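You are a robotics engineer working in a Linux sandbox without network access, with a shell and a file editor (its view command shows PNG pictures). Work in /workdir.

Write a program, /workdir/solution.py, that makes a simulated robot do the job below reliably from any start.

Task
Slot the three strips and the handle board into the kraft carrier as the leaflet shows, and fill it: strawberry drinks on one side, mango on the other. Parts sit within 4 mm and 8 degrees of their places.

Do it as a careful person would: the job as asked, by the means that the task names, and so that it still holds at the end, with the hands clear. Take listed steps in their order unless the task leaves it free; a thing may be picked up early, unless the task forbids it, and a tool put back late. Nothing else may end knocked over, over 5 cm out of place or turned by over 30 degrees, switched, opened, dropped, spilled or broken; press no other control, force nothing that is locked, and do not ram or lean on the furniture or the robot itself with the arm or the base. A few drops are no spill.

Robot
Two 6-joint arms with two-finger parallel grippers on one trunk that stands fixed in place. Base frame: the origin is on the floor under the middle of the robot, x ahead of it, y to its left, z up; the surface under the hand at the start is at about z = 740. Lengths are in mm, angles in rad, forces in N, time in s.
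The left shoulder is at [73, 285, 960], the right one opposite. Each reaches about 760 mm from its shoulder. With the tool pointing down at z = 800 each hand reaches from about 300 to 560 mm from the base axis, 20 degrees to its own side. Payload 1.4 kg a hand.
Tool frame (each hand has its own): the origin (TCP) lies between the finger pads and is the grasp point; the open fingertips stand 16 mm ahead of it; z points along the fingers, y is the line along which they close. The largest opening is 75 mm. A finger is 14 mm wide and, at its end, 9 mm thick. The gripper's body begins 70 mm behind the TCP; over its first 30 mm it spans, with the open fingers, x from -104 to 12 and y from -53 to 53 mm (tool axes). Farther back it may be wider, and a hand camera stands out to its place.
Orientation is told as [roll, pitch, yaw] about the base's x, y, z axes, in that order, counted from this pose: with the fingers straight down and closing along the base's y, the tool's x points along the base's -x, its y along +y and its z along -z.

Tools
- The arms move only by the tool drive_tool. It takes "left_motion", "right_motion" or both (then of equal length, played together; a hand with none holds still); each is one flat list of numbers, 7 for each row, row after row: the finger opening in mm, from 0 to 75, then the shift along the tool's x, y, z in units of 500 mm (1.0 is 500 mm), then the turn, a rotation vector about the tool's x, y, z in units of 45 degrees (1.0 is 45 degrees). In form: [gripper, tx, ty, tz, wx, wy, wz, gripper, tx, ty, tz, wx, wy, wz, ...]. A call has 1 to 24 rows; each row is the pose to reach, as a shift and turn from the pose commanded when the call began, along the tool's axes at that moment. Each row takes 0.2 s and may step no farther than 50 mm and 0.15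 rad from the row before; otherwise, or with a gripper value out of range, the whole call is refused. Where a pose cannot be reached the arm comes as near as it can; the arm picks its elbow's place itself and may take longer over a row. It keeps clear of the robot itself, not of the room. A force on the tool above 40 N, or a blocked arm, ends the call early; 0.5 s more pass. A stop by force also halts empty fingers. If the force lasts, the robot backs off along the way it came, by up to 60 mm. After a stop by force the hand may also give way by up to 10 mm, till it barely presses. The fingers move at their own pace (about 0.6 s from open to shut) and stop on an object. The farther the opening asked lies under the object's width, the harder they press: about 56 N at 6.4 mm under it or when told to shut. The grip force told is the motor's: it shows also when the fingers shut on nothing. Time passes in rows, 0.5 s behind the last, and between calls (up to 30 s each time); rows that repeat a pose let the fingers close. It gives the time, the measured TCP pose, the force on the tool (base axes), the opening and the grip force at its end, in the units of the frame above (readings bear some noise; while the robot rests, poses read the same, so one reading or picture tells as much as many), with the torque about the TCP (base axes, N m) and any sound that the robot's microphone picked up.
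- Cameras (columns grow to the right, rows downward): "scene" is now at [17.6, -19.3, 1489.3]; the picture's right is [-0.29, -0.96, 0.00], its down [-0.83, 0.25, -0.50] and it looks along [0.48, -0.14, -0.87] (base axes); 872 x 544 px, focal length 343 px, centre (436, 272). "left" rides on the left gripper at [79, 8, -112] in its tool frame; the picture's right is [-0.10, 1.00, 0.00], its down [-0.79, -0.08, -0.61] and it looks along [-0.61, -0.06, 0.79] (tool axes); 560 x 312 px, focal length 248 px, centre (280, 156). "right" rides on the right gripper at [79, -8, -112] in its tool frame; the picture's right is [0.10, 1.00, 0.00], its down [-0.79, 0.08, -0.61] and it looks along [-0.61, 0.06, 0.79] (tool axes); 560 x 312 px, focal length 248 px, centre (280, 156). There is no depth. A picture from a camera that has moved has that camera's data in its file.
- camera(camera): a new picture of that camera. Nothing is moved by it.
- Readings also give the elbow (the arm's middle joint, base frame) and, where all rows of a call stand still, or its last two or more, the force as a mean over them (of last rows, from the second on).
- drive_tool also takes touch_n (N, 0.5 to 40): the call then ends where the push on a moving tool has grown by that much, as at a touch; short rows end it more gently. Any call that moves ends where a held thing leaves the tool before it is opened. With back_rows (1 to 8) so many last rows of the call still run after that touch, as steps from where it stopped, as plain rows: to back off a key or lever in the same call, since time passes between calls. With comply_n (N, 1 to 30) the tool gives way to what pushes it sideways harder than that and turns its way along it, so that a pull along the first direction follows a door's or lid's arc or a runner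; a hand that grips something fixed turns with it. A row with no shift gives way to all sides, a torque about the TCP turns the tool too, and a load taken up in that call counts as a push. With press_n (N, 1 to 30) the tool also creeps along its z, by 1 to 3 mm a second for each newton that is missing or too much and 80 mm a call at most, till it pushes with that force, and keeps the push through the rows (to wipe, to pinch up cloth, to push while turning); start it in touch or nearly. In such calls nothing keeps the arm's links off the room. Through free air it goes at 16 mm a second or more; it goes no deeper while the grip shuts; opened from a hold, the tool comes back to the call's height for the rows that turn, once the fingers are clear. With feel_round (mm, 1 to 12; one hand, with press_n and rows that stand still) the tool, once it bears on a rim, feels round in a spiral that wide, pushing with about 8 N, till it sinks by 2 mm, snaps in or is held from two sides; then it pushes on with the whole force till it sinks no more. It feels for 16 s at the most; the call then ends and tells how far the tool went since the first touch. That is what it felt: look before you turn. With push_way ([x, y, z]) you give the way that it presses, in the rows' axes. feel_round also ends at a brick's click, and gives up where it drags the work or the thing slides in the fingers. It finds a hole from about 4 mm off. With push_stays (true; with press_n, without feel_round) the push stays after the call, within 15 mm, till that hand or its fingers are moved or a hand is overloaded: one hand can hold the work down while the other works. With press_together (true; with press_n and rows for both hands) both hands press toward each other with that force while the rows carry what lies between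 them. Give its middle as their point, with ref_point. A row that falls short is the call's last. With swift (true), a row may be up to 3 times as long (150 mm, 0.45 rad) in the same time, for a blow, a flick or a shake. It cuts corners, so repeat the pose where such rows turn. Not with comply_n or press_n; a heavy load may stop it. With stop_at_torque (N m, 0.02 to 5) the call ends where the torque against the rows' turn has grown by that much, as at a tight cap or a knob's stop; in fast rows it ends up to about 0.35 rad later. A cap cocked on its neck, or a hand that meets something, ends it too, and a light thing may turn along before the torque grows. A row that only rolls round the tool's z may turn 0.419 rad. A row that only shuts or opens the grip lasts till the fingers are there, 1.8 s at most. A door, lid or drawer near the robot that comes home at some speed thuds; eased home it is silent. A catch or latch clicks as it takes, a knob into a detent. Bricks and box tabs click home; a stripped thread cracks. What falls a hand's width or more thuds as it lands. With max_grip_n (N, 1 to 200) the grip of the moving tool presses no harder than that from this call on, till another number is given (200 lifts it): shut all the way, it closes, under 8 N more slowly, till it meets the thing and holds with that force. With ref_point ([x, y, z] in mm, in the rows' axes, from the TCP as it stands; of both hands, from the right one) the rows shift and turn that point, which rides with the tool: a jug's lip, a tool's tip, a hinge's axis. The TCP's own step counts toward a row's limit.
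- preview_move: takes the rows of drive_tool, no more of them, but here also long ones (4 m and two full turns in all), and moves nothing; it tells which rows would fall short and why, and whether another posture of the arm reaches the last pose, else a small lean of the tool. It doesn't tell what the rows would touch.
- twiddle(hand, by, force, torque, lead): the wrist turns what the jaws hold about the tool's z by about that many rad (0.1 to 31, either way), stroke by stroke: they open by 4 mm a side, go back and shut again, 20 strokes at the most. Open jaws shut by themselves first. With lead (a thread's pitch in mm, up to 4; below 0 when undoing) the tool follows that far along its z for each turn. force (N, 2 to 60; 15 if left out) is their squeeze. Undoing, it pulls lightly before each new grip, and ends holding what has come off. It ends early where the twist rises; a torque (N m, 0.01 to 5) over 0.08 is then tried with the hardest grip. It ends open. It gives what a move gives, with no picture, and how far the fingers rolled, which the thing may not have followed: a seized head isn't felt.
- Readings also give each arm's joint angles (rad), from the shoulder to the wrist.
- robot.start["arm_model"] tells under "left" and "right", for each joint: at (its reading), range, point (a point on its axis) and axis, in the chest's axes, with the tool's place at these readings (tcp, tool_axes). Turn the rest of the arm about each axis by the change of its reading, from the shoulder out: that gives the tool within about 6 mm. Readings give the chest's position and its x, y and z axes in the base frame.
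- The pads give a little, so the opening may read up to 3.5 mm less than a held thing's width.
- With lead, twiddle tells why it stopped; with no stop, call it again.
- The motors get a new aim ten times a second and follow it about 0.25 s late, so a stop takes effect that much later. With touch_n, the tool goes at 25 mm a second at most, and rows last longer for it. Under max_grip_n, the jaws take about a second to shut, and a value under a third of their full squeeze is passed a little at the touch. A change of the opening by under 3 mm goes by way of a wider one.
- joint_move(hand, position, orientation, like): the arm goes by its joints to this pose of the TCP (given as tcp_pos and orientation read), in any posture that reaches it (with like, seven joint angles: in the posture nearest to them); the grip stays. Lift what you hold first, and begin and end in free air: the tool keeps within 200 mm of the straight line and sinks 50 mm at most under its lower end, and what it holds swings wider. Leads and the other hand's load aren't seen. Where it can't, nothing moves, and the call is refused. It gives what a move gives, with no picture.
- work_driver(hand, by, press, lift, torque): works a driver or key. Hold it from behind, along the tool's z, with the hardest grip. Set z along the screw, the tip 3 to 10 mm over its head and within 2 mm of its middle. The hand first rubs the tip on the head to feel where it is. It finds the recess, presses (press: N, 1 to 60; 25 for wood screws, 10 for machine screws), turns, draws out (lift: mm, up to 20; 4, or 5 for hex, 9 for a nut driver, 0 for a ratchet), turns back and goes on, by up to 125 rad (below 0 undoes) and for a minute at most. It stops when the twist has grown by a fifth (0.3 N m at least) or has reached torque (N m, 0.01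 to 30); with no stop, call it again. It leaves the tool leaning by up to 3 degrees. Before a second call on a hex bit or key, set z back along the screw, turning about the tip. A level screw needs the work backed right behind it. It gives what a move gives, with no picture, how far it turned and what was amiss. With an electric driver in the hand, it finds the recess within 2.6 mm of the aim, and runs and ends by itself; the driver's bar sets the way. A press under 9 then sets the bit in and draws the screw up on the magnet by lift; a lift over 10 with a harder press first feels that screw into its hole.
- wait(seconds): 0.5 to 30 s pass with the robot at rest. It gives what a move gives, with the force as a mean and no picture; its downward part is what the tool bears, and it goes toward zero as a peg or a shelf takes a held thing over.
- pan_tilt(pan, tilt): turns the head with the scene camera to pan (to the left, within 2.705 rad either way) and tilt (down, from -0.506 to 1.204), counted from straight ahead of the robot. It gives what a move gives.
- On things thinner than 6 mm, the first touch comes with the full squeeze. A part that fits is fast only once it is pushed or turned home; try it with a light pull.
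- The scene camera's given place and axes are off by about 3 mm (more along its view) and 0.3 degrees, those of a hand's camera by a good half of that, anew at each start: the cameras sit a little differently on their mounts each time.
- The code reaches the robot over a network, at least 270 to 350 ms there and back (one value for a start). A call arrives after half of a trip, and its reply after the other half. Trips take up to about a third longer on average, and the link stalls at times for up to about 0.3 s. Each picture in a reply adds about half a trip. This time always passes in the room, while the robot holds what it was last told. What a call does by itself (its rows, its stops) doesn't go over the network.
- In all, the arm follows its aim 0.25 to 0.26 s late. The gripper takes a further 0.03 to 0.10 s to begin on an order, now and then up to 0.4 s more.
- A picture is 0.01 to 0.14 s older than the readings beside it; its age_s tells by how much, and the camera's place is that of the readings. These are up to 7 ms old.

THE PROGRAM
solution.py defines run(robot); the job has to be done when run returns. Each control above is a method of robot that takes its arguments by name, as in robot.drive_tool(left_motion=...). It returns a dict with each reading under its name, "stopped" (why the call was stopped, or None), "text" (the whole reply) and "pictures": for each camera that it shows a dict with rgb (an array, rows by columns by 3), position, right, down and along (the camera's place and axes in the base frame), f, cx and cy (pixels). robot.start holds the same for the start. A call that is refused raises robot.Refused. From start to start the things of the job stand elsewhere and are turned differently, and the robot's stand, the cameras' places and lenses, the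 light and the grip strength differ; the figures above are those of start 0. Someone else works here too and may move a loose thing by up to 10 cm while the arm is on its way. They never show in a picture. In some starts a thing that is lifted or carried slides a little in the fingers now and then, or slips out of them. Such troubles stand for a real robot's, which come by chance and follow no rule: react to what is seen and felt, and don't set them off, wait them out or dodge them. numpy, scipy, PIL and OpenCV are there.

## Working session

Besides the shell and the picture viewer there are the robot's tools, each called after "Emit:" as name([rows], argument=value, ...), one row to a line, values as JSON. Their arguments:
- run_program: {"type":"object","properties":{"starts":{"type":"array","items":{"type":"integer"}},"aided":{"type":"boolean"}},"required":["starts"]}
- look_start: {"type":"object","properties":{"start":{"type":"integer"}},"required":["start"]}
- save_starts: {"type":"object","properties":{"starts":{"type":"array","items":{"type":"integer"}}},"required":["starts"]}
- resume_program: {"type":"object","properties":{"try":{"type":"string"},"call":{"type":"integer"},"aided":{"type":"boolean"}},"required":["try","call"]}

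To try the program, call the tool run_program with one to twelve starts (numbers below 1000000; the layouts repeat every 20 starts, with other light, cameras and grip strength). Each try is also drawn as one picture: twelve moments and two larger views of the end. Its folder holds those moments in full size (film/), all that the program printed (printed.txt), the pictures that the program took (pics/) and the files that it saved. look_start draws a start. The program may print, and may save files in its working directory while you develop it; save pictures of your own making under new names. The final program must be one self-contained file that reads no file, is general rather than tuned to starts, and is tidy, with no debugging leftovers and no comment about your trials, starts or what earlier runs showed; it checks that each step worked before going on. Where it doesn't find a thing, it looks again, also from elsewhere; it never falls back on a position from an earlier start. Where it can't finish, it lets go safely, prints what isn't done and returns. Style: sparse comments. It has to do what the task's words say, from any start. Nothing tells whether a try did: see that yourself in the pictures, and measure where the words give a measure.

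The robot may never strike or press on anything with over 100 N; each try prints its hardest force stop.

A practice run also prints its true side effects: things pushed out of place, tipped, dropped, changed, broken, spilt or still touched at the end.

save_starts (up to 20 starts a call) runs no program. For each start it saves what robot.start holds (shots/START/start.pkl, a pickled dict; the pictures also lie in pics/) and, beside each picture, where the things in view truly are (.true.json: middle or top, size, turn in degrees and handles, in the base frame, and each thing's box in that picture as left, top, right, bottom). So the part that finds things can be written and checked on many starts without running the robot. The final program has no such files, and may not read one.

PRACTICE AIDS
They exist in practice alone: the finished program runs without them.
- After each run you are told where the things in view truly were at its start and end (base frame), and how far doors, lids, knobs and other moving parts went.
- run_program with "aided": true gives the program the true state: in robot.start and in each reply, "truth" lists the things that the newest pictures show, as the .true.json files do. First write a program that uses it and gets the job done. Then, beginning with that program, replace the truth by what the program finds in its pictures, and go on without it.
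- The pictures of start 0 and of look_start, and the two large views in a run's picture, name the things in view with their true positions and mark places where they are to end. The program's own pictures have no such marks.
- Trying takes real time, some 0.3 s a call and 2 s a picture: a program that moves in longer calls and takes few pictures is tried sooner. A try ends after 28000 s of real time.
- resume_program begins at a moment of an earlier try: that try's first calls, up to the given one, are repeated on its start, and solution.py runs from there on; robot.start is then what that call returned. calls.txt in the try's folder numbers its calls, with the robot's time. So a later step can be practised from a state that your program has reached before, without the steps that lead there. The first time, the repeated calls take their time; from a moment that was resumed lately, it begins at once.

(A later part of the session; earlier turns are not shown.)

```bash
cd /workdir && cat src/plan.py
```

```text
TILTS, SWINGS = np.radians(np.arange(-14, 57, 7)), np.radians(np.arange(-105, 106, 15))
SHORTS = np.array([0.0, 16.0])  # a hand that can't get down behind the handle lets a bottle slide the last bit
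LEVELS = (22, 46, 68, 86, 104, 128)  # heights over the table at which a drink may be carried
USELESS = -50.0
Seat = namedtuple('Seat', 'holder T')


def heading(T):
    """Which way a hand faces."""
    return np.arctan2(-T[0, 1], T[1, 1])


def backed(T, height):
    """Poses of the hand drawn back upward, within the plane of its pads."""
    out, y = np.array(T), T[..., :3, 1]
    out[..., :3, 3] += height * unit(Z - y * y[..., 2:])
    return out


def span(shape, grip):
    """How wide a part is between the fingers."""
    if shape is BOTTLE:
        return 24.8 if grip[2, 3] > 70 else 38.4
    return CARD if abs(grip[1, 1]) > .7 else 54.0


def opening(width):
    """How far the fingers open on their way to a part that is so wide."""
    return width + (19.5 if width == CARD else 13 if 30 < width < 50 else 17)


def fall(T, width):
    """How much higher than T the hand has to let go, so that its fingers stay off the table."""
    balls = carried(T[None], hand_balls(opening(width)))[0]
    return np.clip(TABLE - (balls[:, 2] - balls[:, 3]).min(), 0, 14)


def cap_grip(tilt):
    """The hand's pose on a bottle's cap, with the fingertips just clear of its shoulder."""
    overlap = np.maximum((7.2 - 7 * np.abs(np.sin(tilt))) / np.cos(tilt), 3)
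    return hand_pose((0, 0, 81.7), 0, tilt) @ pose(vector(1, 0, overlap - 14.5))


def top_grips(shape, places=None):
    """Grips on a card's top edge, and how well each is liked."""
    height, usual = (51, (10,)) if shape is STRIP else (106, (-35, -18, 0, 15))
    flip, tilt, along = np.reshape(np.meshgrid((0, np.pi), np.arange(-10, 71, 5), places or usual), (3, -1))
    liking = -abs(tilt - 12) / 10 - np.maximum(tilt - 45, 0) / 5 - abs(along) / 25
    return spun(flip) @ hand_pose(vector(along, 0, height), 0, np.radians(tilt)), liking


def bottle_holds(draw):
    """Random grips on a bottle's cap, round its body and, for a bottle that lies against something, off centre."""
    yield spun(draw(0, 2 * np.pi)) @ cap_grip(draw(TILTS[0], TILTS[-1])), 6
    yield spun(draw(0, 2 * np.pi)) @ hand_pose(Z * 50, 0, draw(.87, 1.0)) @ pose(Z * -3), -2
    for _ in range(3):
        height, tilt, back = draw(8, 56), draw(.7, 2.5), draw(3, 9)
        grips = spun(draw(0, 2 * np.pi)) @ hand_pose(vector(0, 0, height), 0, tilt * np.sign(draw(-1, 1)))
        yield grips @ pose(vector(0, 0, -back)), -6 - abs(height - 40) / 7 - 3 * abs(tilt - np.pi / 2) - back / 2
    for aside in (-7.5, 7.5):
        yield spun(draw(0, 2 * np.pi)) @ cap_grip(draw(-1, 1.45)) @ pose(Y * aside), -22


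def card_holds(shape, draw):
    """Random pinches of a card's top, ends and foot, square or askew, and grips across it for when it lies flat."""
    end, flip = shape.lines[..., 0].max(), lambda: spun(np.pi * (draw(0, 1) < .5))
    side, along, tilt = np.sign(draw(-1, 1)), draw(8, 28), draw(-.2, 1.2)
    top = (side * along, shape.lines[..., 2].max() - 2.5, tilt, 6 - 5 * abs(tilt - .2) - along / 25)
    ends = (side * (end - 3), draw(14, 40), draw(-.9, .9) - side * np.pi / 2, -1)
    for x, z, tilt, liking in (top, ends, (draw(-30, 30), 3, np.pi + draw(-.6, .6), -1)):
        skew = draw(-.6, .6) * (draw(0, 1) < .7)
        grips = flip() @ hand_pose(vector(x, 0, z), 0, tilt) @ pose(Z * 6, turn(vector(skew, 0, 0))) @ pose(Z * -6)
        yield grips, liking - 10 * abs(skew)
    along, tilt, depth = draw(16, 34) if shape is STRIP else draw(68, 77), draw(-.3, .5), np.maximum(draw(-10, 6), -.5)
    inward = draw(0, 1) < .4
    across = pose(vector(along * side, 0, 27), turn(X * np.pi / 2))
    across = across @ hand_pose(vector(0, 0, -depth), np.pi * ((side < 0) ^ inward))
    grips = flip() @ across @ pose(vector(0, 0, -5 * abs(tilt)), turn(vector(0, -tilt, 0))) @ pose(Z * -15)
    yield grips, np.minimum(depth, 3) - 10 * abs(tilt) - 4 - 9 * inward


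class Planner(Scout):
    """Chooses hands, grips and places. Grips are poses of the hand in the part's frame."""

    def __init__(self, robot):
        super().__init__(robot)
        self.cell, self.troubles, self.snags, self.shifts = None, 0, [], Counter()

    def rate(self, arm, poses, rise, width, but=()):
        """How good each pose of the hand is, by its room to the joints' limits and to the things.

        Poses like those that have failed count less, and after a trouble chance has a say too.
        """
        q, room = arm.solve(np.concatenate([poses, backed(poses, rise)]))
        room, value = room.reshape(2, -1).min(0), np.full(len(poses), -99.0)
        good = np.flatnonzero(room > .02)
        if len(good):
            free = self.clearance(arm, q[good], width, but)[:, 0]
            value[good] = np.where(free > 1, 25 * np.minimum(room[good], .2) + .4 * np.minimum(free, 10), -99)
        for snag in self.snags:
            value -= 8 * (np.linalg.norm((poses - snag)[:, :3] * (1, 1, 1, 1 / 40), axis=(1, 2)) < .8)
        return value + self.random.normal(0, .3 * min(self.troubles, 4), len(value))

    def rate_picks(self, arm, part, poses, rise, width):
        """The same for taking hold of the part, with nothing else between the fingers."""
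        value = self.rate(arm, poses, rise, width, [part])
        good = np.flatnonzero(value > USELESS)
        for x, z in ((0, 13), (5, 0), (-18, 0), (5, -15), (-32, -15)) if len(good) else ():
            between = carried(poses[good], beads([(x, -width / 2, z), (x, width / 2, z)], 2))[..., :3].reshape(-1, 3)
            room = np.min([gap(shape, T, between) for shape, T in self.standing([part])], 0)
            value[good[room.reshape(len(good), -1).min(1) <= 0]] = -99
        return value

    def rate_seats(self, arm, part, seats, grips):
        """How good each seat is with each grip."""
        if not seats:
            return np.full((1, len(grips)), -99.0)
        poses = np.array([self.carrier.T @ seat @ G for seat in seats for G in grips])
        width, but = (34, [part]) if part.shape is BOTTLE else (12, [part, self.carrier, *self.strips])
        return self.rate(arm, poses, 68, width, but).reshape(len(seats), -1)

    def plan_card(self, card):
        """The worth of the best way to take an upright card straight to its place, the hand for it and its grip.

        A card has play in its slot, so a hand that can hardly reach it may lean a little.
        """
        grips, liking = top_grips(card.shape)
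        options, pinches = [], grips[:, :3, 3] + 8 * grips[:, :3, 2]
        for arm in self.arms:
            onward = liking + self.rate_seats(arm, card, self.open_seats(card), grips).max(0)
            for lean in (0, -4, 4, -8, 8):
                leant = pose(pinches, turn(X * np.radians(lean))) @ pose(-pinches) @ grips
                value = onward + self.rate_picks(arm, card, card.T @ leant, 30, 22) - abs(lean) / 2
                options.append((value.max(), arm, leant[value.argmax()]))
        return max(options, key=lambda option: option[0])

    def rescues(self, part, T, least=USELESS):
        """Such ways, the best first, to get any hold of a part that lies or leans at T, liked at least so well."""
        count, dislike, steepest = (2000, 12, .38) if part.shape is BOTTLE else (800, 2, .85)
        options, draw = [(-99, None, None)], lambda low, high: self.random.uniform(low, high, count)
        for grips, liking in bottle_holds(draw) if part.shape is BOTTLE else card_holds(part.shape, draw):
            poses = T @ grips
            slant = np.abs(poses[:, 2, 1])
            liking = liking - dislike * slant
            k = np.flatnonzero((poses[:, 2, 2] < -.5) & (slant < steepest) & (liking > least))
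            for arm in self.arms if len(k) else ():
                value = self.rate_picks(arm, part, poses[k], 40, opening(span(part.shape, grips[0]))) + liking[k]
                options.append((value.max(), arm, grips[k[value.argmax()]]))
        return sorted(options, key=lambda option: -option[0])

    def cap_grips(self, T, rise, width, but):
        """For each hand and tilt, how good the best heading is for holding a bottle at T, and that grip."""
        worths, best = [], []
        for arm in self.arms:
            grips = spun(arm.bearing(T) - yaw_of(T) + SWINGS) @ cap_grip(TILTS)[:, None]
            value = self.rate(arm, T @ grips.reshape(-1, 4, 4), rise, width, but).reshape(len(TILTS), -1)
            value -= .5 * np.abs(SWINGS) + 2 * np.abs(TILTS - .25)[:, None]
            worths.append(value.max(1))
            best.append(grips[np.arange(len(TILTS)), value.argmax(1)])
        return np.concatenate(worths), np.concatenate(best)

    def cell_grips(self, cell, but):
        """For each hand and tilt, how good it is for putting a bottle into the cell."""
        return np.max([self.cap_grips(raised(self.carrier.T @ cell, h), 70, 34, but)[0] - h / 2 for h in SHORTS], 0)

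    def plan_bottle(self, bottles):
        """Which of these upright bottles of one flavour to take next, the hand for it and its grip; or None."""
        cells = self.open_seats(bottles[0])
        if not cells:
            return None
        picks = [self.cap_grips(b.T, 50, 42, [b]) for b in bottles]
        places = [self.cell_grips(cell, bottles) for cell in cells]
        total = np.array([[pick[0] + place for place in places] for pick in picks])
        i, j = max(zip(*linear_sum_assignment(-total.max(2))), key=lambda pair: total[pair].max())
        k = total[i, j].argmax()
        if total[i, j, k] < USELESS:
            i, k = np.unravel_index(np.argmax([pick[0] for pick in picks]), (len(picks), 2 * len(TILTS)))
        self.cell = cells[j]
        return (bottles[i], self.arms[k // len(TILTS)], picks[i][1][k]) if picks[i][0][k] > USELESS else None

    def leads_on(self, part, arm, grip):
        """Whether a drink taken off the carrier like this could go straight to a cell, or else onto the table."""
        if part.shape is not BOTTLE or part.parent is not self.carrier:
            return True
        width, seats = span(BOTTLE, grip), [cell @ T for cell in self.open_seats(part) for T in spun(np.arange(36) / 5)]
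        if width < 30 and self.rate_seats(arm, part, seats, [grip]).max() > USELESS:
            return True
        return sum(len(spots) for spots, _, _ in self.rests(self.look(), arm, part, grip, width)) > 15

    def plan_any(self, part):
        best = (-99, None, None) if part.shape is BOTTLE or fallen(part) else self.plan_card(part)
        for value, arm, grip in [best] if best[0] > USELESS else self.rescues(part, part.T):
            if value > USELESS and self.leads_on(part, arm, grip):
                return part, arm, grip
        return None

    def choices(self):
        """Plans for the next part, the most pressing first: what lies in the carrier, the cards, the drinks.

        A drink that still lies after two shifts waits till the others have made room.
        """
        waiting = [part for part in self.parts if not self.seated(part)]
        yield from (self.plan_any(part) for part in waiting if part.known and part.parent is self.carrier)
        if waiting[0].shape is not BOTTLE:
            cards = [part for part in waiting if part.known and self.due(part)]
            yield from map(self.plan_any, sorted(cards, key=fallen))
            return
        for awkward, bottles in product((False, True), self.bottles.values()):
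            bottles = [b for b in bottles if b.known and b in waiting and (fallen(b) and self.shifts[b] > 1) == awkward]
            if not all(map(fallen, bottles)):
                yield self.plan_bottle([b for b in bottles if not fallen(b)])
            yield from map(self.plan_any, bottles)

    def due(self, part):
        return all(map(self.seated, {STRIP: [], BOARD: self.strips, BOTTLE: self.cards}[part.shape]))

    def plan_seat(self, arm):
        """The seat for what the hand holds, as it now sits in the fingers; or None."""
        part, seats, grip, liking = arm.load, self.open_seats(arm.load), inverse(arm.load.local), 0
        if not seats or not self.due(part) or grip[2, 3] < 2 * part.shape.middle[2] - 14:
            return None
        if part.shape is BOTTLE:
            ahead = arm.bearing(self.carrier.T) - yaw_of(self.carrier.T) - heading(grip)
            swings, meant = np.radians(np.arange(-110, 111, 5)), seats[0] if self.cell is None else self.cell
            liking = -.5 * (np.abs(swings) + SHORTS[:, None])
            liking = np.ravel([liking - 20 * (not np.allclose(cell, meant)) for cell in seats])
            seats = [raised(cell, h) @ spun(ahead + a) for cell in seats for h in SHORTS for a in swings]
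        value = self.rate_seats(arm, part, seats, [grip])[:, 0] + liking
        return Seat(self.carrier, seats[value.argmax()]) if value.max() > USELESS else None

    def plan_slot(self, arm):
        """A slot of the rack or the stand that a card in the hand can go back into; or None."""
        if arm.load.shape is BOTTLE:
            return None
        card, (holder, slots) = arm.load, self.slots[arm.load.shape]
        slots = [T @ spun(a) for T in self.vacant(slots, holder, card) for a in (0, np.pi)]
        value = self.rate(arm, holder.T @ np.array(slots) @ inverse(card.local), 68, 14, [card])
        return Seat(holder, slots[value.argmax()]) if holder.known and value.max() > USELESS else None

    def clear_spots(self, view, radius):
        """Spots on the table with nothing but its bare top round them."""
        spots, disc = grid((240, -420), (540, 320), 12.0), grid((-4, -4), (4, 4), 1) / 4
        disc = np.pad(radius * disc[np.linalg.norm(disc, axis=1) <= 1], ((0, 0), (0, 1)))
        spots = spots[lookup(view, view.tints['table'], on_table(spots)[:, None] + disc, 1).min(1) > .3]
        spots = spots[np.minimum(self.clutter.gap(on_table(spots)), self.clutter.inland(spots)) > radius + 4]
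        for shape, T in self.standing([arm.load for arm in self.arms]):
            spots = spots[gap(shape, T, on_table(spots, 15)) > radius + 6]
        return spots

    def clear_poses(self, view, shape, rest):
        """Random spots and poses on the bare table for a part that is turned like rest."""
        free = self.clear_spots(view, 28 if shape is BOTTLE else shape.radius)
        spots = self.random.choice(free, 5000 * bool(len(free)))
        rest = pose(np.r_[-apply(rest, shape.middle)[:2], shape.depth(rest[None, :3, :3])]) @ rest
        poses = pose(on_table(spots)) @ spun(self.random.uniform(-np.pi, np.pi, len(spots))) @ rest
        if shape is BOTTLE and rest[2, 2] < .9 and len(free):
            ends = carried(poses, beads([Z * 14, Z * 68], 99))[..., :2]
            keep = (cKDTree(free).query(ends)[0] < 9).all(1) & (self.clutter.inland(spots) > 50)
            spots, poses = spots[keep], poses[keep]
        return spots[:1200], poses[:1200]

    def rests(self, view, arm, part, grip, width):
        """For each way up, the spots and poses at which the hand could let go of the part, and their worths."""
        for angle in (0, np.pi / 2, -np.pi / 2):
            rest = pose(R=turn(Y * angle)) @ spun(-heading(grip)) if part.shape is BOTTLE else pose(R=turn(X * angle))
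            spots, poses = self.clear_poses(view, part.shape, rest)
            if (rest @ grip)[2, 2] <= -.4 and len(spots):
                hands = raised(poses @ grip, 2 + fall(poses[0] @ grip, width))
                value = self.rate(arm, hands, 50, opening(width), [part])
                value += np.minimum(self.clutter.inland(spots), 120) / 30 - np.hypot(*(spots - arm.T[:2, 3]).T) / 100
                order = np.argsort(-value)[:np.sum(value > USELESS)]
                yield spots[order], poses[order], value[order]

    def onward(self, part, T, cells):
        """How well a part could be taken on from the pose T; cells tells how each cap grip suits the carrier."""
        if T[2, 2] < .9:
            return self.rescues(part, T, -4 if part.shape is BOTTLE else USELESS)[0][0]
        return 30 + (self.cap_grips(T, 50, 42, [part])[0] + cells).max() if part.shape is BOTTLE else -15

    def plan_rest(self, arm):
        """A pose on the table for what the hand holds, from which it can best be taken on; or None."""
        part, options, cells = arm.load, [(-200, None)], np.full(2 * len(TILTS), -20)
        for cell in self.open_seats(part) if part.shape is BOTTLE else ():
            cells = np.maximum(cells, self.cell_grips(cell, [part]))
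        for spots, poses, value in self.rests(self.look(), arm, part, inverse(part.local), arm.span):
            firsts = np.sort(np.unique(spots // 45 @ (1, 100), return_index=True)[1])
            for k in [*firsts[:40], *range(1, min(len(spots), 50), 5)]:
                options.append((value[k] + self.onward(part, poses[k], cells), poses[k]))
        return max(options, key=lambda option: option[0])[1]

    def room_round(self, drink, feet):
        """How far the nearest other thing is from each of these points on a drink's axis."""
        return np.min([self.clutter.gap(feet), *(gap(shape, T, feet) for shape, T in self.standing([drink]))], 0)

    def harm(self, drink, feet):
        """How bad a fall from each of these places would be: from high up, onto things or near the table's edge."""
        inland, height = self.clutter.inland(feet), feet[:, 2] - TABLE
        bare = np.minimum(self.room_round(drink, on_table(feet[:, :2], 10)), inland) > 22
        topples = np.where(bare, np.clip((height - 25) / 70, .05, 1), 1)
        return topples * (.06 + np.exp(-inland / 60)) * (1 + height / 100)

    def plan_low_way(self, arm, goal):
        """Joint angles on the free way for an upright drink along which a fall would do the least harm; or None."""
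        drink, hands = arm.load, np.array([arm.T, goal])
        ends, bearings = (hands @ drink.local)[:, :3, 3], [arm.bearing(T) for T in hands]
        swing = np.diff(bearings + wrap(np.subtract([heading(T) for T in hands], bearings)))
        spots = np.vstack([ends[:, :2], grid(ends[:, :2].min(0) - 70, ends[:, :2].max(0) + 70, 17.0)])
        feet = np.vstack([on_table(spots, height) for height in LEVELS])
        feet = np.vstack([ends, feet[(self.room_round(drink, feet + 15 * Z) > 26) & (self.clutter.inland(feet) > 20)]])
        away = np.linalg.norm(feet[:, None, :2] - ends[:, :2], axis=2)
        poses = pose(feet) @ spun(yaw_of(drink.T) + swing * away[:, 0] / away.sum(1)) @ inverse(drink.local)
        q, room = arm.solve(np.concatenate([hands, poses[2:]]))
        room[:2] = 1
        feet, away, q = feet[room > .02], away[room > .02], q[room > .02]
        free = self.clearance(arm, q)[:, ::2]
        slack = (free - np.minimum((free[:2] - 2 + .15 * away[..., None]).min(1), (13, self.MARGIN))).min(1)
        cost = self.harm(drink, feet) + .01 + .02 * np.exp(-np.maximum(slack, 0) / 4)
        pairs = cKDTree(feet).query_pairs(30, output_type='ndarray')
        i, j = pairs[(slack[pairs] > 0).all(1)].T
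        costs = (cost[i] + cost[j]) * (1 + np.linalg.norm(feet[i] - feet[j], axis=1))
        onward, way = dijkstra(csr_matrix((costs, (i, j)), (len(q), len(q))), False, 1, True)[1], [0]
        while onward[way[-1]] >= 0:
            way.append(onward[way[-1]])
        between = np.linspace(q[way], q[[*way[1:], 1]], 5).reshape(-1, 6)
        sound = way[-1] == 1 and (self.clearance(arm, between)[:, ::2] > np.minimum(free[:2].min(0) - 3, 8)).all()
        return q[way] if sound else None

    def plan_hand_over(self, giver):
        """A pose in the open for the card that the hand holds, and the other hand's grip on its top edge; or None."""
        card, taker, held = giver.load, self.other(giver), inverse(giver.load.local)
        grips, value = top_grips(card.shape, (-24, -12, 12, 22) if card.shape is STRIP else None)
        between = apart(carried(grips, hand_balls(22)), carried(held[None], hand_balls(giver.span)))
        value += np.maximum(self.rate_seats(taker, card, self.open_seats(card), grips).max(0), -20)
        value += .4 * np.minimum(between, 40) - 99 * (between < 20)
        options = [(USELESS, None)]
        for k in np.argsort(-value)[:12:2]:
            R = Rotation.from_quat(self.random.normal(size=(8000, 4))).as_matrix()
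            poses = pose(self.random.uniform((290, -90, 930), (410, 90, 1010), (8000, 3)) - R @ card.shape.middle, R)
            mine, its = (poses @ held)[:, :3, 2], (poses @ grips[k])[:, :3, 2]
            poses = poses[(np.maximum(mine[:, 2], its[:, 2]) < -.2) & ((its - mine)[:, 1] * giver.side > 0)]
            if value[k] < USELESS or not len(poses):
                continue
            given, room = giver.solve(poses @ held)
            worth = value[k] + 25 * np.minimum(room, .25) - 99 * (room < .08)
            for distance, need in ((0, 12), (100, self.MARGIN + 28)):
                q, room = taker.solve(poses @ grips[k] @ pose(Z * -distance))
                bulks = [np.delete(arm.bulk(arm.as_read(at)), np.s_[15:21] if distance == 0 else [], 1)[:, 3:]
                         for arm, at in ((giver, given), (taker, q))]
                worth += 12 * np.minimum(room, .25) - 99 * ((room < .08) | (apart(*bulks) < need))
            options.append((worth.max(), (poses[worth.argmax()], grips[k])))
        return max(options, key=lambda option: option[0])[1]
```

```bash
cd /workdir && cat src/job.py
```

```text
STAGES = {STRIP: (50, 40, 32, 12, -2), BOARD: (58, 40, 30, 20, 10, -2), BOTTLE: (59, 48, 38, 20, -1)}


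class Job(Planner):
    """The handling: every step is checked, and a Trouble leads to a new look at the whole table."""

    def pick(self, part, arm, grip):
        holder = part.parent
        if part.shape is BOTTLE:
            self.park(self.other(arm))
        arm.span = span(part.shape, grip)
        arm.grip = opening(arm.span)
        self.travel(arm, self.headroom(arm, part.T @ grip, 30, 55, backed))
        for height in (16, 0):
            view = self.arrive(arm) if height else self.look(arm)
            self.see(view, holder or part)
            if holder and part.shape is BOTTLE:
                self.see(view, part)
            self.take_in(view, [holder or part])
            goal = backed(part.T @ grip, height)
            if not arm.settle(goal, 2.5 if height else 1.3) or arm.miss(goal) > 6 + height / 4:
                self.snags.append(part.T @ grip)
                raise Trouble('the hand does not get to a part')
        if arm.span > 50:
            arm.slide(part.T @ grip @ pose(Z * 4), free=False)
        arm.jaws(0)
        if not (arm.holding() or arm.span == CARD < arm.width):
            self.snags.append(part.T @ grip)
            part.known = False
            raise Trouble('the fingers missed a part')
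        self.take(arm, part)
        low = part.shape is BOTTLE and not holder and not fallen(part)
        above = raised(arm.T, LEVELS[0]) if low else self.headroom(arm, arm.T, 25, 75)
        if arm.slide(above, 12):
            arm.settle(above, 6 if low else 14)
        self.check_load(arm)
        self.see_load(self.look(arm), part)

    def take(self, arm, part):
        """Notes that the part now rides in the fingers; a pinched card is squared up between their pads."""
        part.hand_to(arm)
        arm.load, arm.setbacks, L = part, 0, part.local
        if arm.span == CARD:
            R = turn(np.cross(L[:3, 1], Y * np.sign(L[1, 1]))) @ L[:3, :3]
            pinch = inverse(L)[:3, 3] * (1, 0, 1)
            part.local, skew = pose(-R @ pinch, R), 1 + 10 * np.linalg.norm(L[::2, 1]) ** 2
            part.loosen(spread_of(.4 * skew, 20, .4 * skew, 20, .6 * skew, 20, about=pose(pinch)))
            part.tie(arm, part.local, sigmas(99, .15, 99, .25, 99, .25))
        else:
            spin, pinch = 0 if part.shape is BOTTLE else 1.5, apply(inverse(L), Z * 8)
            part.loosen(spread_of(1, 1, .5, 1.5, 1.5, spin, about=pose(pinch)))
            aside = pinch[:2] @ L[1, :2]
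            if part.shape is BOTTLE and abs(aside) > 4:
                part.local = pose(Y * aside) @ L
                part.loosen(spread_of(1, 1, 1, 4, 4, 0, about=pose(pinch)))
        arm.unsettle(.5)

    def watch(self, arm, part, seat):
        """Has the other hand look at the part and its seat from the side; returns that hand in a list, if it can."""
        other, rim = self.other(arm), np.c_[rectangle(100, 80), np.full(4, RIM)]
        points = np.vstack([apply(part.T, part.shape.lines[::5, 0]), apply(seat.holder.T, rim)])
        alike = [] if part.shape is BOTTLE else [(block_shape(178, 91, RIM), self.carrier.T)]
        worth = lambda view: self.sharpness(view, part, alike) + .5 * self.sharpness(view, seat.holder)
        arm.ahead = arm.chain.solve([self.aim(part, seat, height) for height in (0, 45)], arm.q)[0]
        placed = self.take_view(other, points, worth, (200, 380), stay=not self.troubles)
        arm.ahead = []
        if not placed:
            self.park(other)
            return []
        self.sight(part, seat, [self.arrive(other)])
        return [other]

    def unsure(self, part):
        """The doubt in where the part's foot is over the carrier."""
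        J = part.against(self.carrier)[:2]
        return np.sqrt(np.linalg.eigvalsh(J @ self.belief.P @ J.T)[-1])

    def sight(self, part, seat, views):
        seen = [self.see(view, seat.holder) for view in views]
        for view in views:
            self.see_load(view, part)
        return any(seen)

    def aim(self, part, seat, height, aside=0.0):
        return seat.holder.T @ pose((0, aside * np.sign(seat.T[1, 3]), height)) @ seat.T @ inverse(part.local)

    def off(self, part, seat):
        return unstep(inverse(seat.holder.T @ seat.T) @ part.T)

    def line_up(self, arm, part, seat, height, eyes):
        within = 1.3 if part.shape is BOTTLE else .9
        for _ in range(4):
            arm.settle(self.aim(part, seat, height), within, point=part.local[:3, 3], rise=.3)
            self.check_load(arm)
            if not self.sight(part, seat, [self.look(eye) for eye in eyes]):
                raise Trouble('no camera sees where the part is to go')
            d = self.off(part, seat)
            if np.abs(d[:2]).max() < 1.3 * within and np.abs(d[3:]).max() < .025 * within:
                break

    def lower(self, arm, part, seat, heights):
        """Lowers the part from stage to stage; returns whether nothing held it up."""
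        for height in heights:
            for _ in range(2):
                ran = arm.slide(self.aim(part, seat, height), 5, free=False)
                self.check_load(arm)
                if not ran:
                    return False
                if self.off(part, seat)[2] < max(height + 3, 1.8):
                    break
            else:
                return self.off(part, seat)[2] < 7
        return True

    def approach(self, arm, part, seat):
        """The pose over the seat to come to first, clear of what stands there: high for a card, low for a drink."""
        asides, lofty = ((10, 20, 30), -.1) if part.shape is BOTTLE else ((0,), .1)
        shifts = np.array([(STAGES[part.shape][0] + up, aside) for up in range(6, 60, 8) for aside in asides])
        poses = np.array([self.aim(part, seat, *shift) for shift in shifts])
        q, room = arm.solve(poses)
        value = np.minimum(self.clearance(arm, q)[:, 0], 14) + shifts @ (lofty, -.1) + 100 * np.minimum(room, .06)
        return poses[(value - 99 * (room < 0)).argmax()]

    def bring(self, arm, goal):
        """Takes the load to the goal; a drink fresh from the table goes low, if it is known where everything is."""
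        part = arm.load
        low = part.shape is BOTTLE and part.T[2, 3] < TABLE + LEVELS[1] and all(other.known for other in self.parts)
        way = self.plan_low_way(arm, goal) if low and min(part.T[2, 2], (goal @ part.local)[2, 2]) > .98 else None
        if way is None:
            self.travel(arm, goal)
        else:
            self.drive(arm, way)

    def jostle(self, holder):
        holder.loosen(NUDGED)
        for part in self.whole(holder)[1][1:]:
            part.loosen(spread_of(.1, .1, 0, .5, 0, 0))

    def insert(self, arm, part, seat):
        """Puts the part into its seat; returns the hands whose cameras watched."""
        hover, *stages = STAGES[part.shape]
        self.bring(arm, self.approach(arm, part, seat))
        blind = not self.sight(part, seat, [self.arrive(arm)])
        if blind:
            self.watch(arm, part, seat)
        arm.slide(self.aim(part, seat, hover + 6, 4), 15)
        self.check_load(arm)
        eyes = [arm]
        if blind or part.shape is not BOTTLE or self.unsure(part) > 1.2:
            eyes += self.watch(arm, part, seat)
        for _ in range(5):
            self.line_up(arm, part, seat, hover, eyes)
            done = self.lower(arm, part, seat, stages)
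            self.jostle(seat.holder)
            if done:
                self.sight(part, seat, [self.look(eyes[-1])])
                if np.abs(self.off(part, seat)[:3]).max() < 8:
                    return eyes
            part.loosen(spread_of(.3, .1, .5, .2, 1, .2, about=inverse(part.local)))
            arm.slide(raised(arm.T, hover - self.off(part, seat)[2]), 8, free=False)
            self.check_load(arm)
            self.sight(part, seat, [self.look(eye) for eye in eyes])
        raise Trouble('a part would not go in')

    def let_go(self, arm, wider):
        arm.slide(arm.T, free=False)
        arm.jaws(arm.span + wider)
        arm.load = None
        arm.unsettle(.5)

    def release(self, arm, part, seat, eyes):
        self.let_go(arm, 9.2 if part.shape is BOTTLE else 11.5)
        play = spread_of(.8, .8, .5, 1, 1, .01) if part.shape is BOTTLE else spread_of(.6, .25, 1, .7, .7, .3)
        part.put(raised(seat.T, FLOOR - seat.T[2, 3]), play, seat.holder)
        self.jostle(seat.holder)
        arm.slide(self.headroom(arm, arm.T, 30, 60), 12)
        view = self.look(eyes[-1])
        self.see(view, seat.holder)
        if self.measure(view, part, .42, spread_of(1, 1, 8, 2, 3, .01)) is False:
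            part.known = False
            raise Trouble('a part is not in its place')

    def set_aside(self, arm):
        """Puts what the hand holds down on a bare spot, so that it can be taken with another grip."""
        part, T = arm.load, self.plan_rest(arm)
        if T is None:
            raise Trouble('there is no spot to put a part down on')
        self.shifts[part] += 1
        self.bring(arm, raised(T @ inverse(part.local), 50))
        view = self.arrive(arm)
        self.take_in(view)
        self.see_load(view, part)
        short = fall(T @ inverse(part.local), arm.span)
        for height in (8, -2):
            arm.slide(raised(T @ inverse(part.local), height + short), 8, free=height > 0)
            self.check_load(arm)
        self.let_go(arm, opening(arm.span) - arm.span)
        if fallen(part):
            part.put(raised(part.T, -short), anyhow(part, 2, 2))
        else:
            self.set_down(part, part.T)
            part.known = part.shape is BOTTLE
        arm.slide(self.headroom(arm, arm.T, 30, 70), 12)

    def hand_over(self, giver, T, grip):
        """Holds the card out at T, where the other hand takes it with that grip."""
        card, taker = giver.load, self.other(giver)
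        self.park(taker)
        self.travel(giver, T @ inverse(card.local))
        taker.span, taker.grip = CARD, 22.0
        self.travel(taker, card.T @ grip @ pose(Z * -100))
        for distance in (55, 22, 0):
            self.check_load(giver)
            for arm in self.arms:
                self.see_load(self.look(arm), card)
            goal = card.T @ grip @ pose(Z * -distance)
            if taker.miss(goal) > 80:
                raise Trouble('the hands do not get to each other')
            taker.settle(goal, 1.3 + distance / 20)
        if taker.miss(card.T @ grip) > 5:
            taker.slide(taker.T @ pose(Z * -50))
            raise Trouble('the hands do not get to each other')
        taker.jaws(0)
        if not taker.holding():
            raise Trouble('the fingers missed a part')
        self.take(taker, card)
        self.let_go(giver, 17)
        giver.slide(giver.T @ pose(Z * -70), 15)
        self.check_load(taker)
        self.see_load(self.look(taker), card)

    def deliver(self, arm):
        """Takes what the hand holds to its place or, where that grip won't do, a step nearer to it."""
        part = arm.load
        seat = arm.setbacks % 4 < 3 and self.plan_seat(arm) or arm.setbacks < 7 and self.plan_slot(arm)
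        if seat:
            self.release(arm, part, seat, self.insert(arm, part, seat))
        elif part.shape is not BOTTLE and self.due(part) and arm.setbacks < 5 and (plan := self.plan_hand_over(arm)):
            self.hand_over(arm, *plan)
        else:
            self.set_aside(arm)

    def advance(self):
        """Does the next step of the job; returns False when none is left."""
        if self.busy():
            self.deliver(self.busy())
        elif all(map(self.seated, self.parts)):
            return False
        elif plan := next(filter(None, self.choices()), None):
            self.pick(*plan)
        else:
            raise Trouble('the next part is not to be seen, or out of reach')
        return True

    def withdraw(self, arm):
        """Takes the hand straight up out of whatever it was doing."""
        arm.ahead = []
        arm.jaws(arm.grip)
        if arm.load and not arm.holding():
            arm.load.hand_to(None)
            arm.load.known, arm.load = False, None
        if not arm.load and arm.grip == 0:
            arm.jaws(min(arm.span + 12, 75))
        if arm.T[2, 3] < CLUTTER + 60:
            above = self.headroom(arm, arm.T, 10, np.clip(CLUTTER + 30 - arm.T[2, 3], 70, 130))
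            if arm.slide(above, 12):
                arm.settle(above, 8)

    def take_stock(self):
        for arm in self.arms:
            self.withdraw(arm)
            if self.troubles % 3 == 2 and arm in self.calibrated:
                arm.doubt(.2)
                self.calibrated.remove(arm)
        if self.troubles > 1:
            self.turn_head()
        view = self.survey()
        self.find_holders()
        for arm in self.arms[::-1]:
            if arm not in self.calibrated:
                self.calibrate(arm)
        for part in self.parts:
            if not part.known:
                self.find_part(part, view)
        if not self.busy():
            self.clutter = Clutter(view, self.standing())

    def work(self):
        """Goes through the job, taking stock of the table at first, after any trouble and at the end."""
        steps, most, fresh_look = 0, 0, True
        while self.troubles < 9 and steps < 30:
            try:
                if fresh_look:
                    self.take_stock()
                known = [part for part in self.parts if part.known]
                if self.advance():
                    fresh_look = not all(part.known for part in known)
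                elif fresh_look:
                    return
                else:
                    fresh_look = True
            except (Trouble, self.robot.Refused, ValueError) as trouble:
                print('Looking again:', trouble)
                self.troubles, fresh_look = self.troubles + 1, True
                for arm in self.arms:
                    arm.setbacks += 1
            steps, done = steps + 1, sum(map(self.seated, self.parts))
            if done > most:
                self.troubles, self.snags, steps, most = 0, [], 0, done

    def finish(self):
        """Leaves the hands empty and clear, and tells what is not done."""
        for arm in self.arms:
            try:
                self.withdraw(arm)
                if arm.load and (slot := self.plan_slot(arm)):
                    self.release(arm, arm.load, slot, self.insert(arm, arm.load, slot))
                elif arm.load:
                    self.set_aside(arm)
                self.park(arm)
            except (Trouble, self.robot.Refused):
                if arm.load:
                    arm.slide(raised(arm.T, TABLE - arm.T[2, 3]), 5, free=False, touch_n=10)
                    self.let_go(arm, 17)
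                    self.withdraw(arm)
        names = {STRIP: 'strip', BOARD: 'handle board', BOTTLE: '{} drink'}
        undone = Counter(names[part.shape].format(self.colours[part]) for part in self.parts if not self.seated(part))
        listed = ', '.join(f'{count} x {name}' for name, count in undone.items())
        print(f'Not in place: {listed}' if undone else 'The carrier is built and filled.')


def run(robot):
    job = Job(robot)
    try:
        job.work()
    finally:
        job.finish()
```

```bash
cd /workdir && cp -r src old/src_n && cat dev/drop.py dev/e9.py && cat dev/harness.py | head -80
```

```text
DROP=dict(p=.45,kinds='SBb',phases=('lift','travel','hover'),seed=0,most=99)
class Dropper:
    def __init__(s): s.plan=None; s.phase=None; s.n=0; s.rng=None
D=Dropper()
def _arm_pick(j,p,a,G):
    if D.rng is None: D.rng=np.random.default_rng(int(abs(j.robot.start['left_tcp_pos'][0])*10)+DROP['seed'])
    kind='b' if p.shape is BOTTLE else 'S' if p.shape is STRIP else 'B'
    D.phase='lift'; D.plan=None
    if kind in DROP['kinds'] and not getattr(p,'dropped',0) and D.n<DROP['most'] and D.rng.random()<DROP['p']: D.plan=(D.rng.choice(DROP['phases']),D.rng.uniform(*DROP.get('when',(.15,.95))))
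before(Job,'pick',_arm_pick)
before(Job,'deliver',lambda j,a: setattr(D,'phase','travel'))
before(Job,'line_up',lambda j,*a: setattr(D,'phase','late'))
_slide=Arm.slide
def slide(arm,*a,**k):
    if arm.load and D.phase=='travel': D.phase='hover'
    return _slide(arm,*a,**k)
Arm.slide=slide
_send=Arm.send
def send(arm,aims,**k):
    if arm.load and D.plan and D.plan[0]==D.phase and len(aims)>=2 and arm.grip==0:
        r=arm.robot; at=min(int(D.plan[1]*len(aims)),len(aims)-1); say('DROP',D.plan,at,len(aims)); print('inject',D.plan[0],'call',r.n); D.plan=None; D.n+=1; arm.load.dropped=1
        aims=np.vstack([aims,[aims[-1]]*6]); count=[0]
        class W:
            def drive_tool(s,**a):
                key=arm.hand+'_motion'; rows=np.reshape(a[key],(-1,7))
                for row in rows:
                    if at<=count[0]<at+4: row[0]=min(75,arm.span+22)
                    count[0]+=1
                return r.drive_tool(**dict(a,**{key:rows.ravel().tolist()}))
        arm.robot=W()
        try: return _send(arm,aims,**k)
        finally: arm.robot=r
    return _send(arm,aims,**k)
Arm.send=send
class Enough(Exception): pass
def _enough(j):
    checkpoint(j)
    if sum(map(j.seated,j.parts))>=globals().get('STOP',99) or j.troubles>=globals().get('MOST',5): raise Enough
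before(Job,'advance',_enough); before(Job,'take_stock',_enough)
before(Job,'pick',lambda j,p,a,G: say('==== PICK',name(j,p),a.hand,'span',span(p.shape,G),'at',G[:3,3],'z',(p.T@G)[:3,2],'y',(p.T@G)[:3,1]))
before(Job,'insert',lambda j,a,p,s: say('==== INSERT',name(j,p),a.hand))
_print=print
def print(*a,**k):
    if a and a[0]=='Looking again:': say('TROUBLE',*a[1:])
    _print(*a,**k)
def run(robot):
    spy_=Spy(robot); R=globals().get('RESUME')
    if R and R.endswith('start.pkl'):
        s=pickle.load(open(R,'rb')); s.update(robot.wait(seconds=.5)); s['pictures']={k:robot.camera(camera=k)['pictures'][k] for k in ('scene','left','right')}; spy_.start=s
        job=Job(spy_); globals().get('HOOK',id)(job)
    elif R:
        job=restore(R,spy_); globals().get('HOOK',id)(job)
        if globals().get('GO'):
            t=job.take_stock; job.take_stock=lambda: job.__dict__.pop('take_stock')
    else: job=Job(spy_)
    try:
        job.work()
    except Enough: pass
    except Exception as e:
        say(traceback.format_exc()); print('CRASH',repr(e)[:100])
    else:
        job.finish()
    print('seated',sum(map(job.seated,job.parts)),'cpu %.0f'%time.process_time()); finish(job)


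import pickle, time, os, sys, traceback
np.set_printoptions(suppress=True, precision=1, linewidth=200)
LOG, PICS = open('trace.txt', 'w'), []
def say(*a): print(*a, file=LOG, flush=True)
def name(job, b):
    for k, v in vars(job).items():
        if k in ('parts','cards'): continue
        if v is b: return k
        if isinstance(v, list) and any(x is b for x in v) and k != 'things': return k[:-1] + str([x is b for x in v].index(True))
    for k, v in job.bottles.items():
        if b in v: return k[0] + str(v.index(b))
    return 'fingers'
def six(d): return '[%.2f %.2f %.2f | %.1f %.1f %.1f]' % (*d[:3], *np.degrees(d[3:]))
class Spy:
    def __init__(s, r): s.r, s.start, s.Refused, s.n, s.last = r, r.start, r.Refused, 0, None
    def __getattr__(s, k):
        def f(**a):
            o = getattr(s.r, k)(**a); s.n += 1; s.last = o
            if k == 'camera': s.pic = o
            elif o['stopped'] or 'out of reach' in o['text']:
                say('   !!', s.n, o['stopped'], [l for l in o['text'].split('\n') if 'reach' in l]); print('call', s.n, 'stopped:', o['stopped'])
            return o
        return f
FITS = []
def spy(cls, fn, after):
    old = getattr(cls, fn)
    def f(*a, **k):
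        r = old(*a, **k); after(r, *a, **k); return r
    setattr(cls, fn, f)
def before(cls, fn, pre):
    old = getattr(cls, fn)
    def f(*a, **k):
        pre(*a, **k); return old(*a, **k)
    setattr(cls, fn, f)
_refine, _search = refine, search
def refine(*a, **k):
    f = _refine(*a, **k); FITS.append(f); return f
def search(*a, **k):
    n = len(FITS); f = _search(*a, **k); del FITS[n:]; FITS.append(f); return f
def on_look(v, job, arm=None, **k):
    o = job.robot.pic; hand = arm.hand if arm else 'scene'
    v.entry = dict(pic=o['pictures'][hand], hand=hand, truth=o.get('truth'), call=job.robot.n); PICS.append(v.entry); snap(job, v)
    say(' look', len(PICS) - 1, hand, 'call', job.robot.n)
def snap(job, v):
    v.entry.update(T=v.camera.T, free=np.packbits(v.free), things=[(name(job, b), b.T) for b in job.things if b.known], arms=[(a.T, a.width) for a in job.arms])
_measure = Station.measure
def measure(job, v, b, *a, **k):
    FITS.clear(); T0 = inverse(v.camera.T) @ b.T; ok = _measure(job, v, b, *a, **k); snap(job, v)
    m = pose(b.shape.middle) if b.shape else np.eye(4)
    say('    ', name(job, b), 'ok' if ok else 'none' if ok is None else 'FAIL', ' '.join('%.2f/%d' % (f.share, f.count) for f in FITS), six(unstep(inverse(T0 @ m) @ inverse(v.camera.T) @ b.T @ m)) if ok else '')
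    return ok
Station.measure = measure
spy(Station, 'look', on_look)
_locate = Station.locate
def locate(job, v, *a, **k):
    FITS.clear(); T0 = v.camera.T; ok = _locate(job, v, *a, **k); snap(job, v)
    say('     locate', 'ok' if ok else 'FAIL', ' '.join('%.2f/%d' % (f.share, f.count) for f in FITS), six(unstep(inverse(T0) @ v.camera.T))); return ok
Station.locate = locate
spy(Job, 'unsure', lambda r, *a: say('   unsure %.2f' % r))
spy(Station, 'travel', lambda r, j, arm, goal: say(' travel', arm.hand, goal[:3, 3], 'yaw %.0f tilt %.0f' % (np.degrees(np.arctan2(-goal[0, 1], goal[1, 1])), -np.degrees(np.arcsin(goal[2, 0]))), 'miss %.1f' % arm.miss(goal)))
spy(Arm, 'slide', lambda r, arm, goal, *a, **k: say('  slide', arm.hand, goal[:3, 3], 'err', arm.T[:3, 3] - goal[:3, 3], '%.1f°' % np.degrees(np.linalg.norm(unstep(inverse(goal) @ arm.T)[3:])), 'F', arm.robot.last[arm.hand + '_wrist_force'], 'w', arm.width))
spy(Arm, 'jaws', lambda r, arm, w, **k: say('  jaws', arm.hand, w, '->', arm.width))
spy(Job, 'off', lambda r, j, p, s: p.parent is j.carrier or say('   off', six(r)))
JOINTS=[]
_follow=Arm.follow
def follow(arm,path,free=True,**k):
    x=arm.belief.x; e=dict(hand=arm.hand,read0=arm.read.copy(),aim0=arm.aim.copy(),q0=arm.q,path=np.array(path),off=x[arm.offset]+x[arm.play],lash=x[arm.lash],band=arm.band(path[-1]),free=free,load=arm.load is not None)
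    r=_follow(arm,path,free,**k); e.update(read1=arm.read.copy(),aim1=arm.aim.copy(),sent=arm.sent,q1=arm.q,call=arm.robot.n); JOINTS.append(e); return r
Arm.follow=follow
before(Arm,'send',lambda arm,aims,**k: setattr(arm,'sent',np.array(aims)))
SHAPES=('CARRIER', 'RACK', 'STAND', 'LEAFLET', 'STRIP', 'BOARD', 'BOTTLE', 'TRUNK')
def checkpoint(job):
    r = job.robot
    class P(pickle.Pickler):
        def persistent_id(s, o):
            if o is r: return 'robot'
            if isinstance(o, Shape): return next((k for k in SHAPES if globals()[k] is o), None)
            return o.__name__ if isinstance(o, type) and globals().get(o.__name__) is o and o.__module__.startswith('<') else None
```

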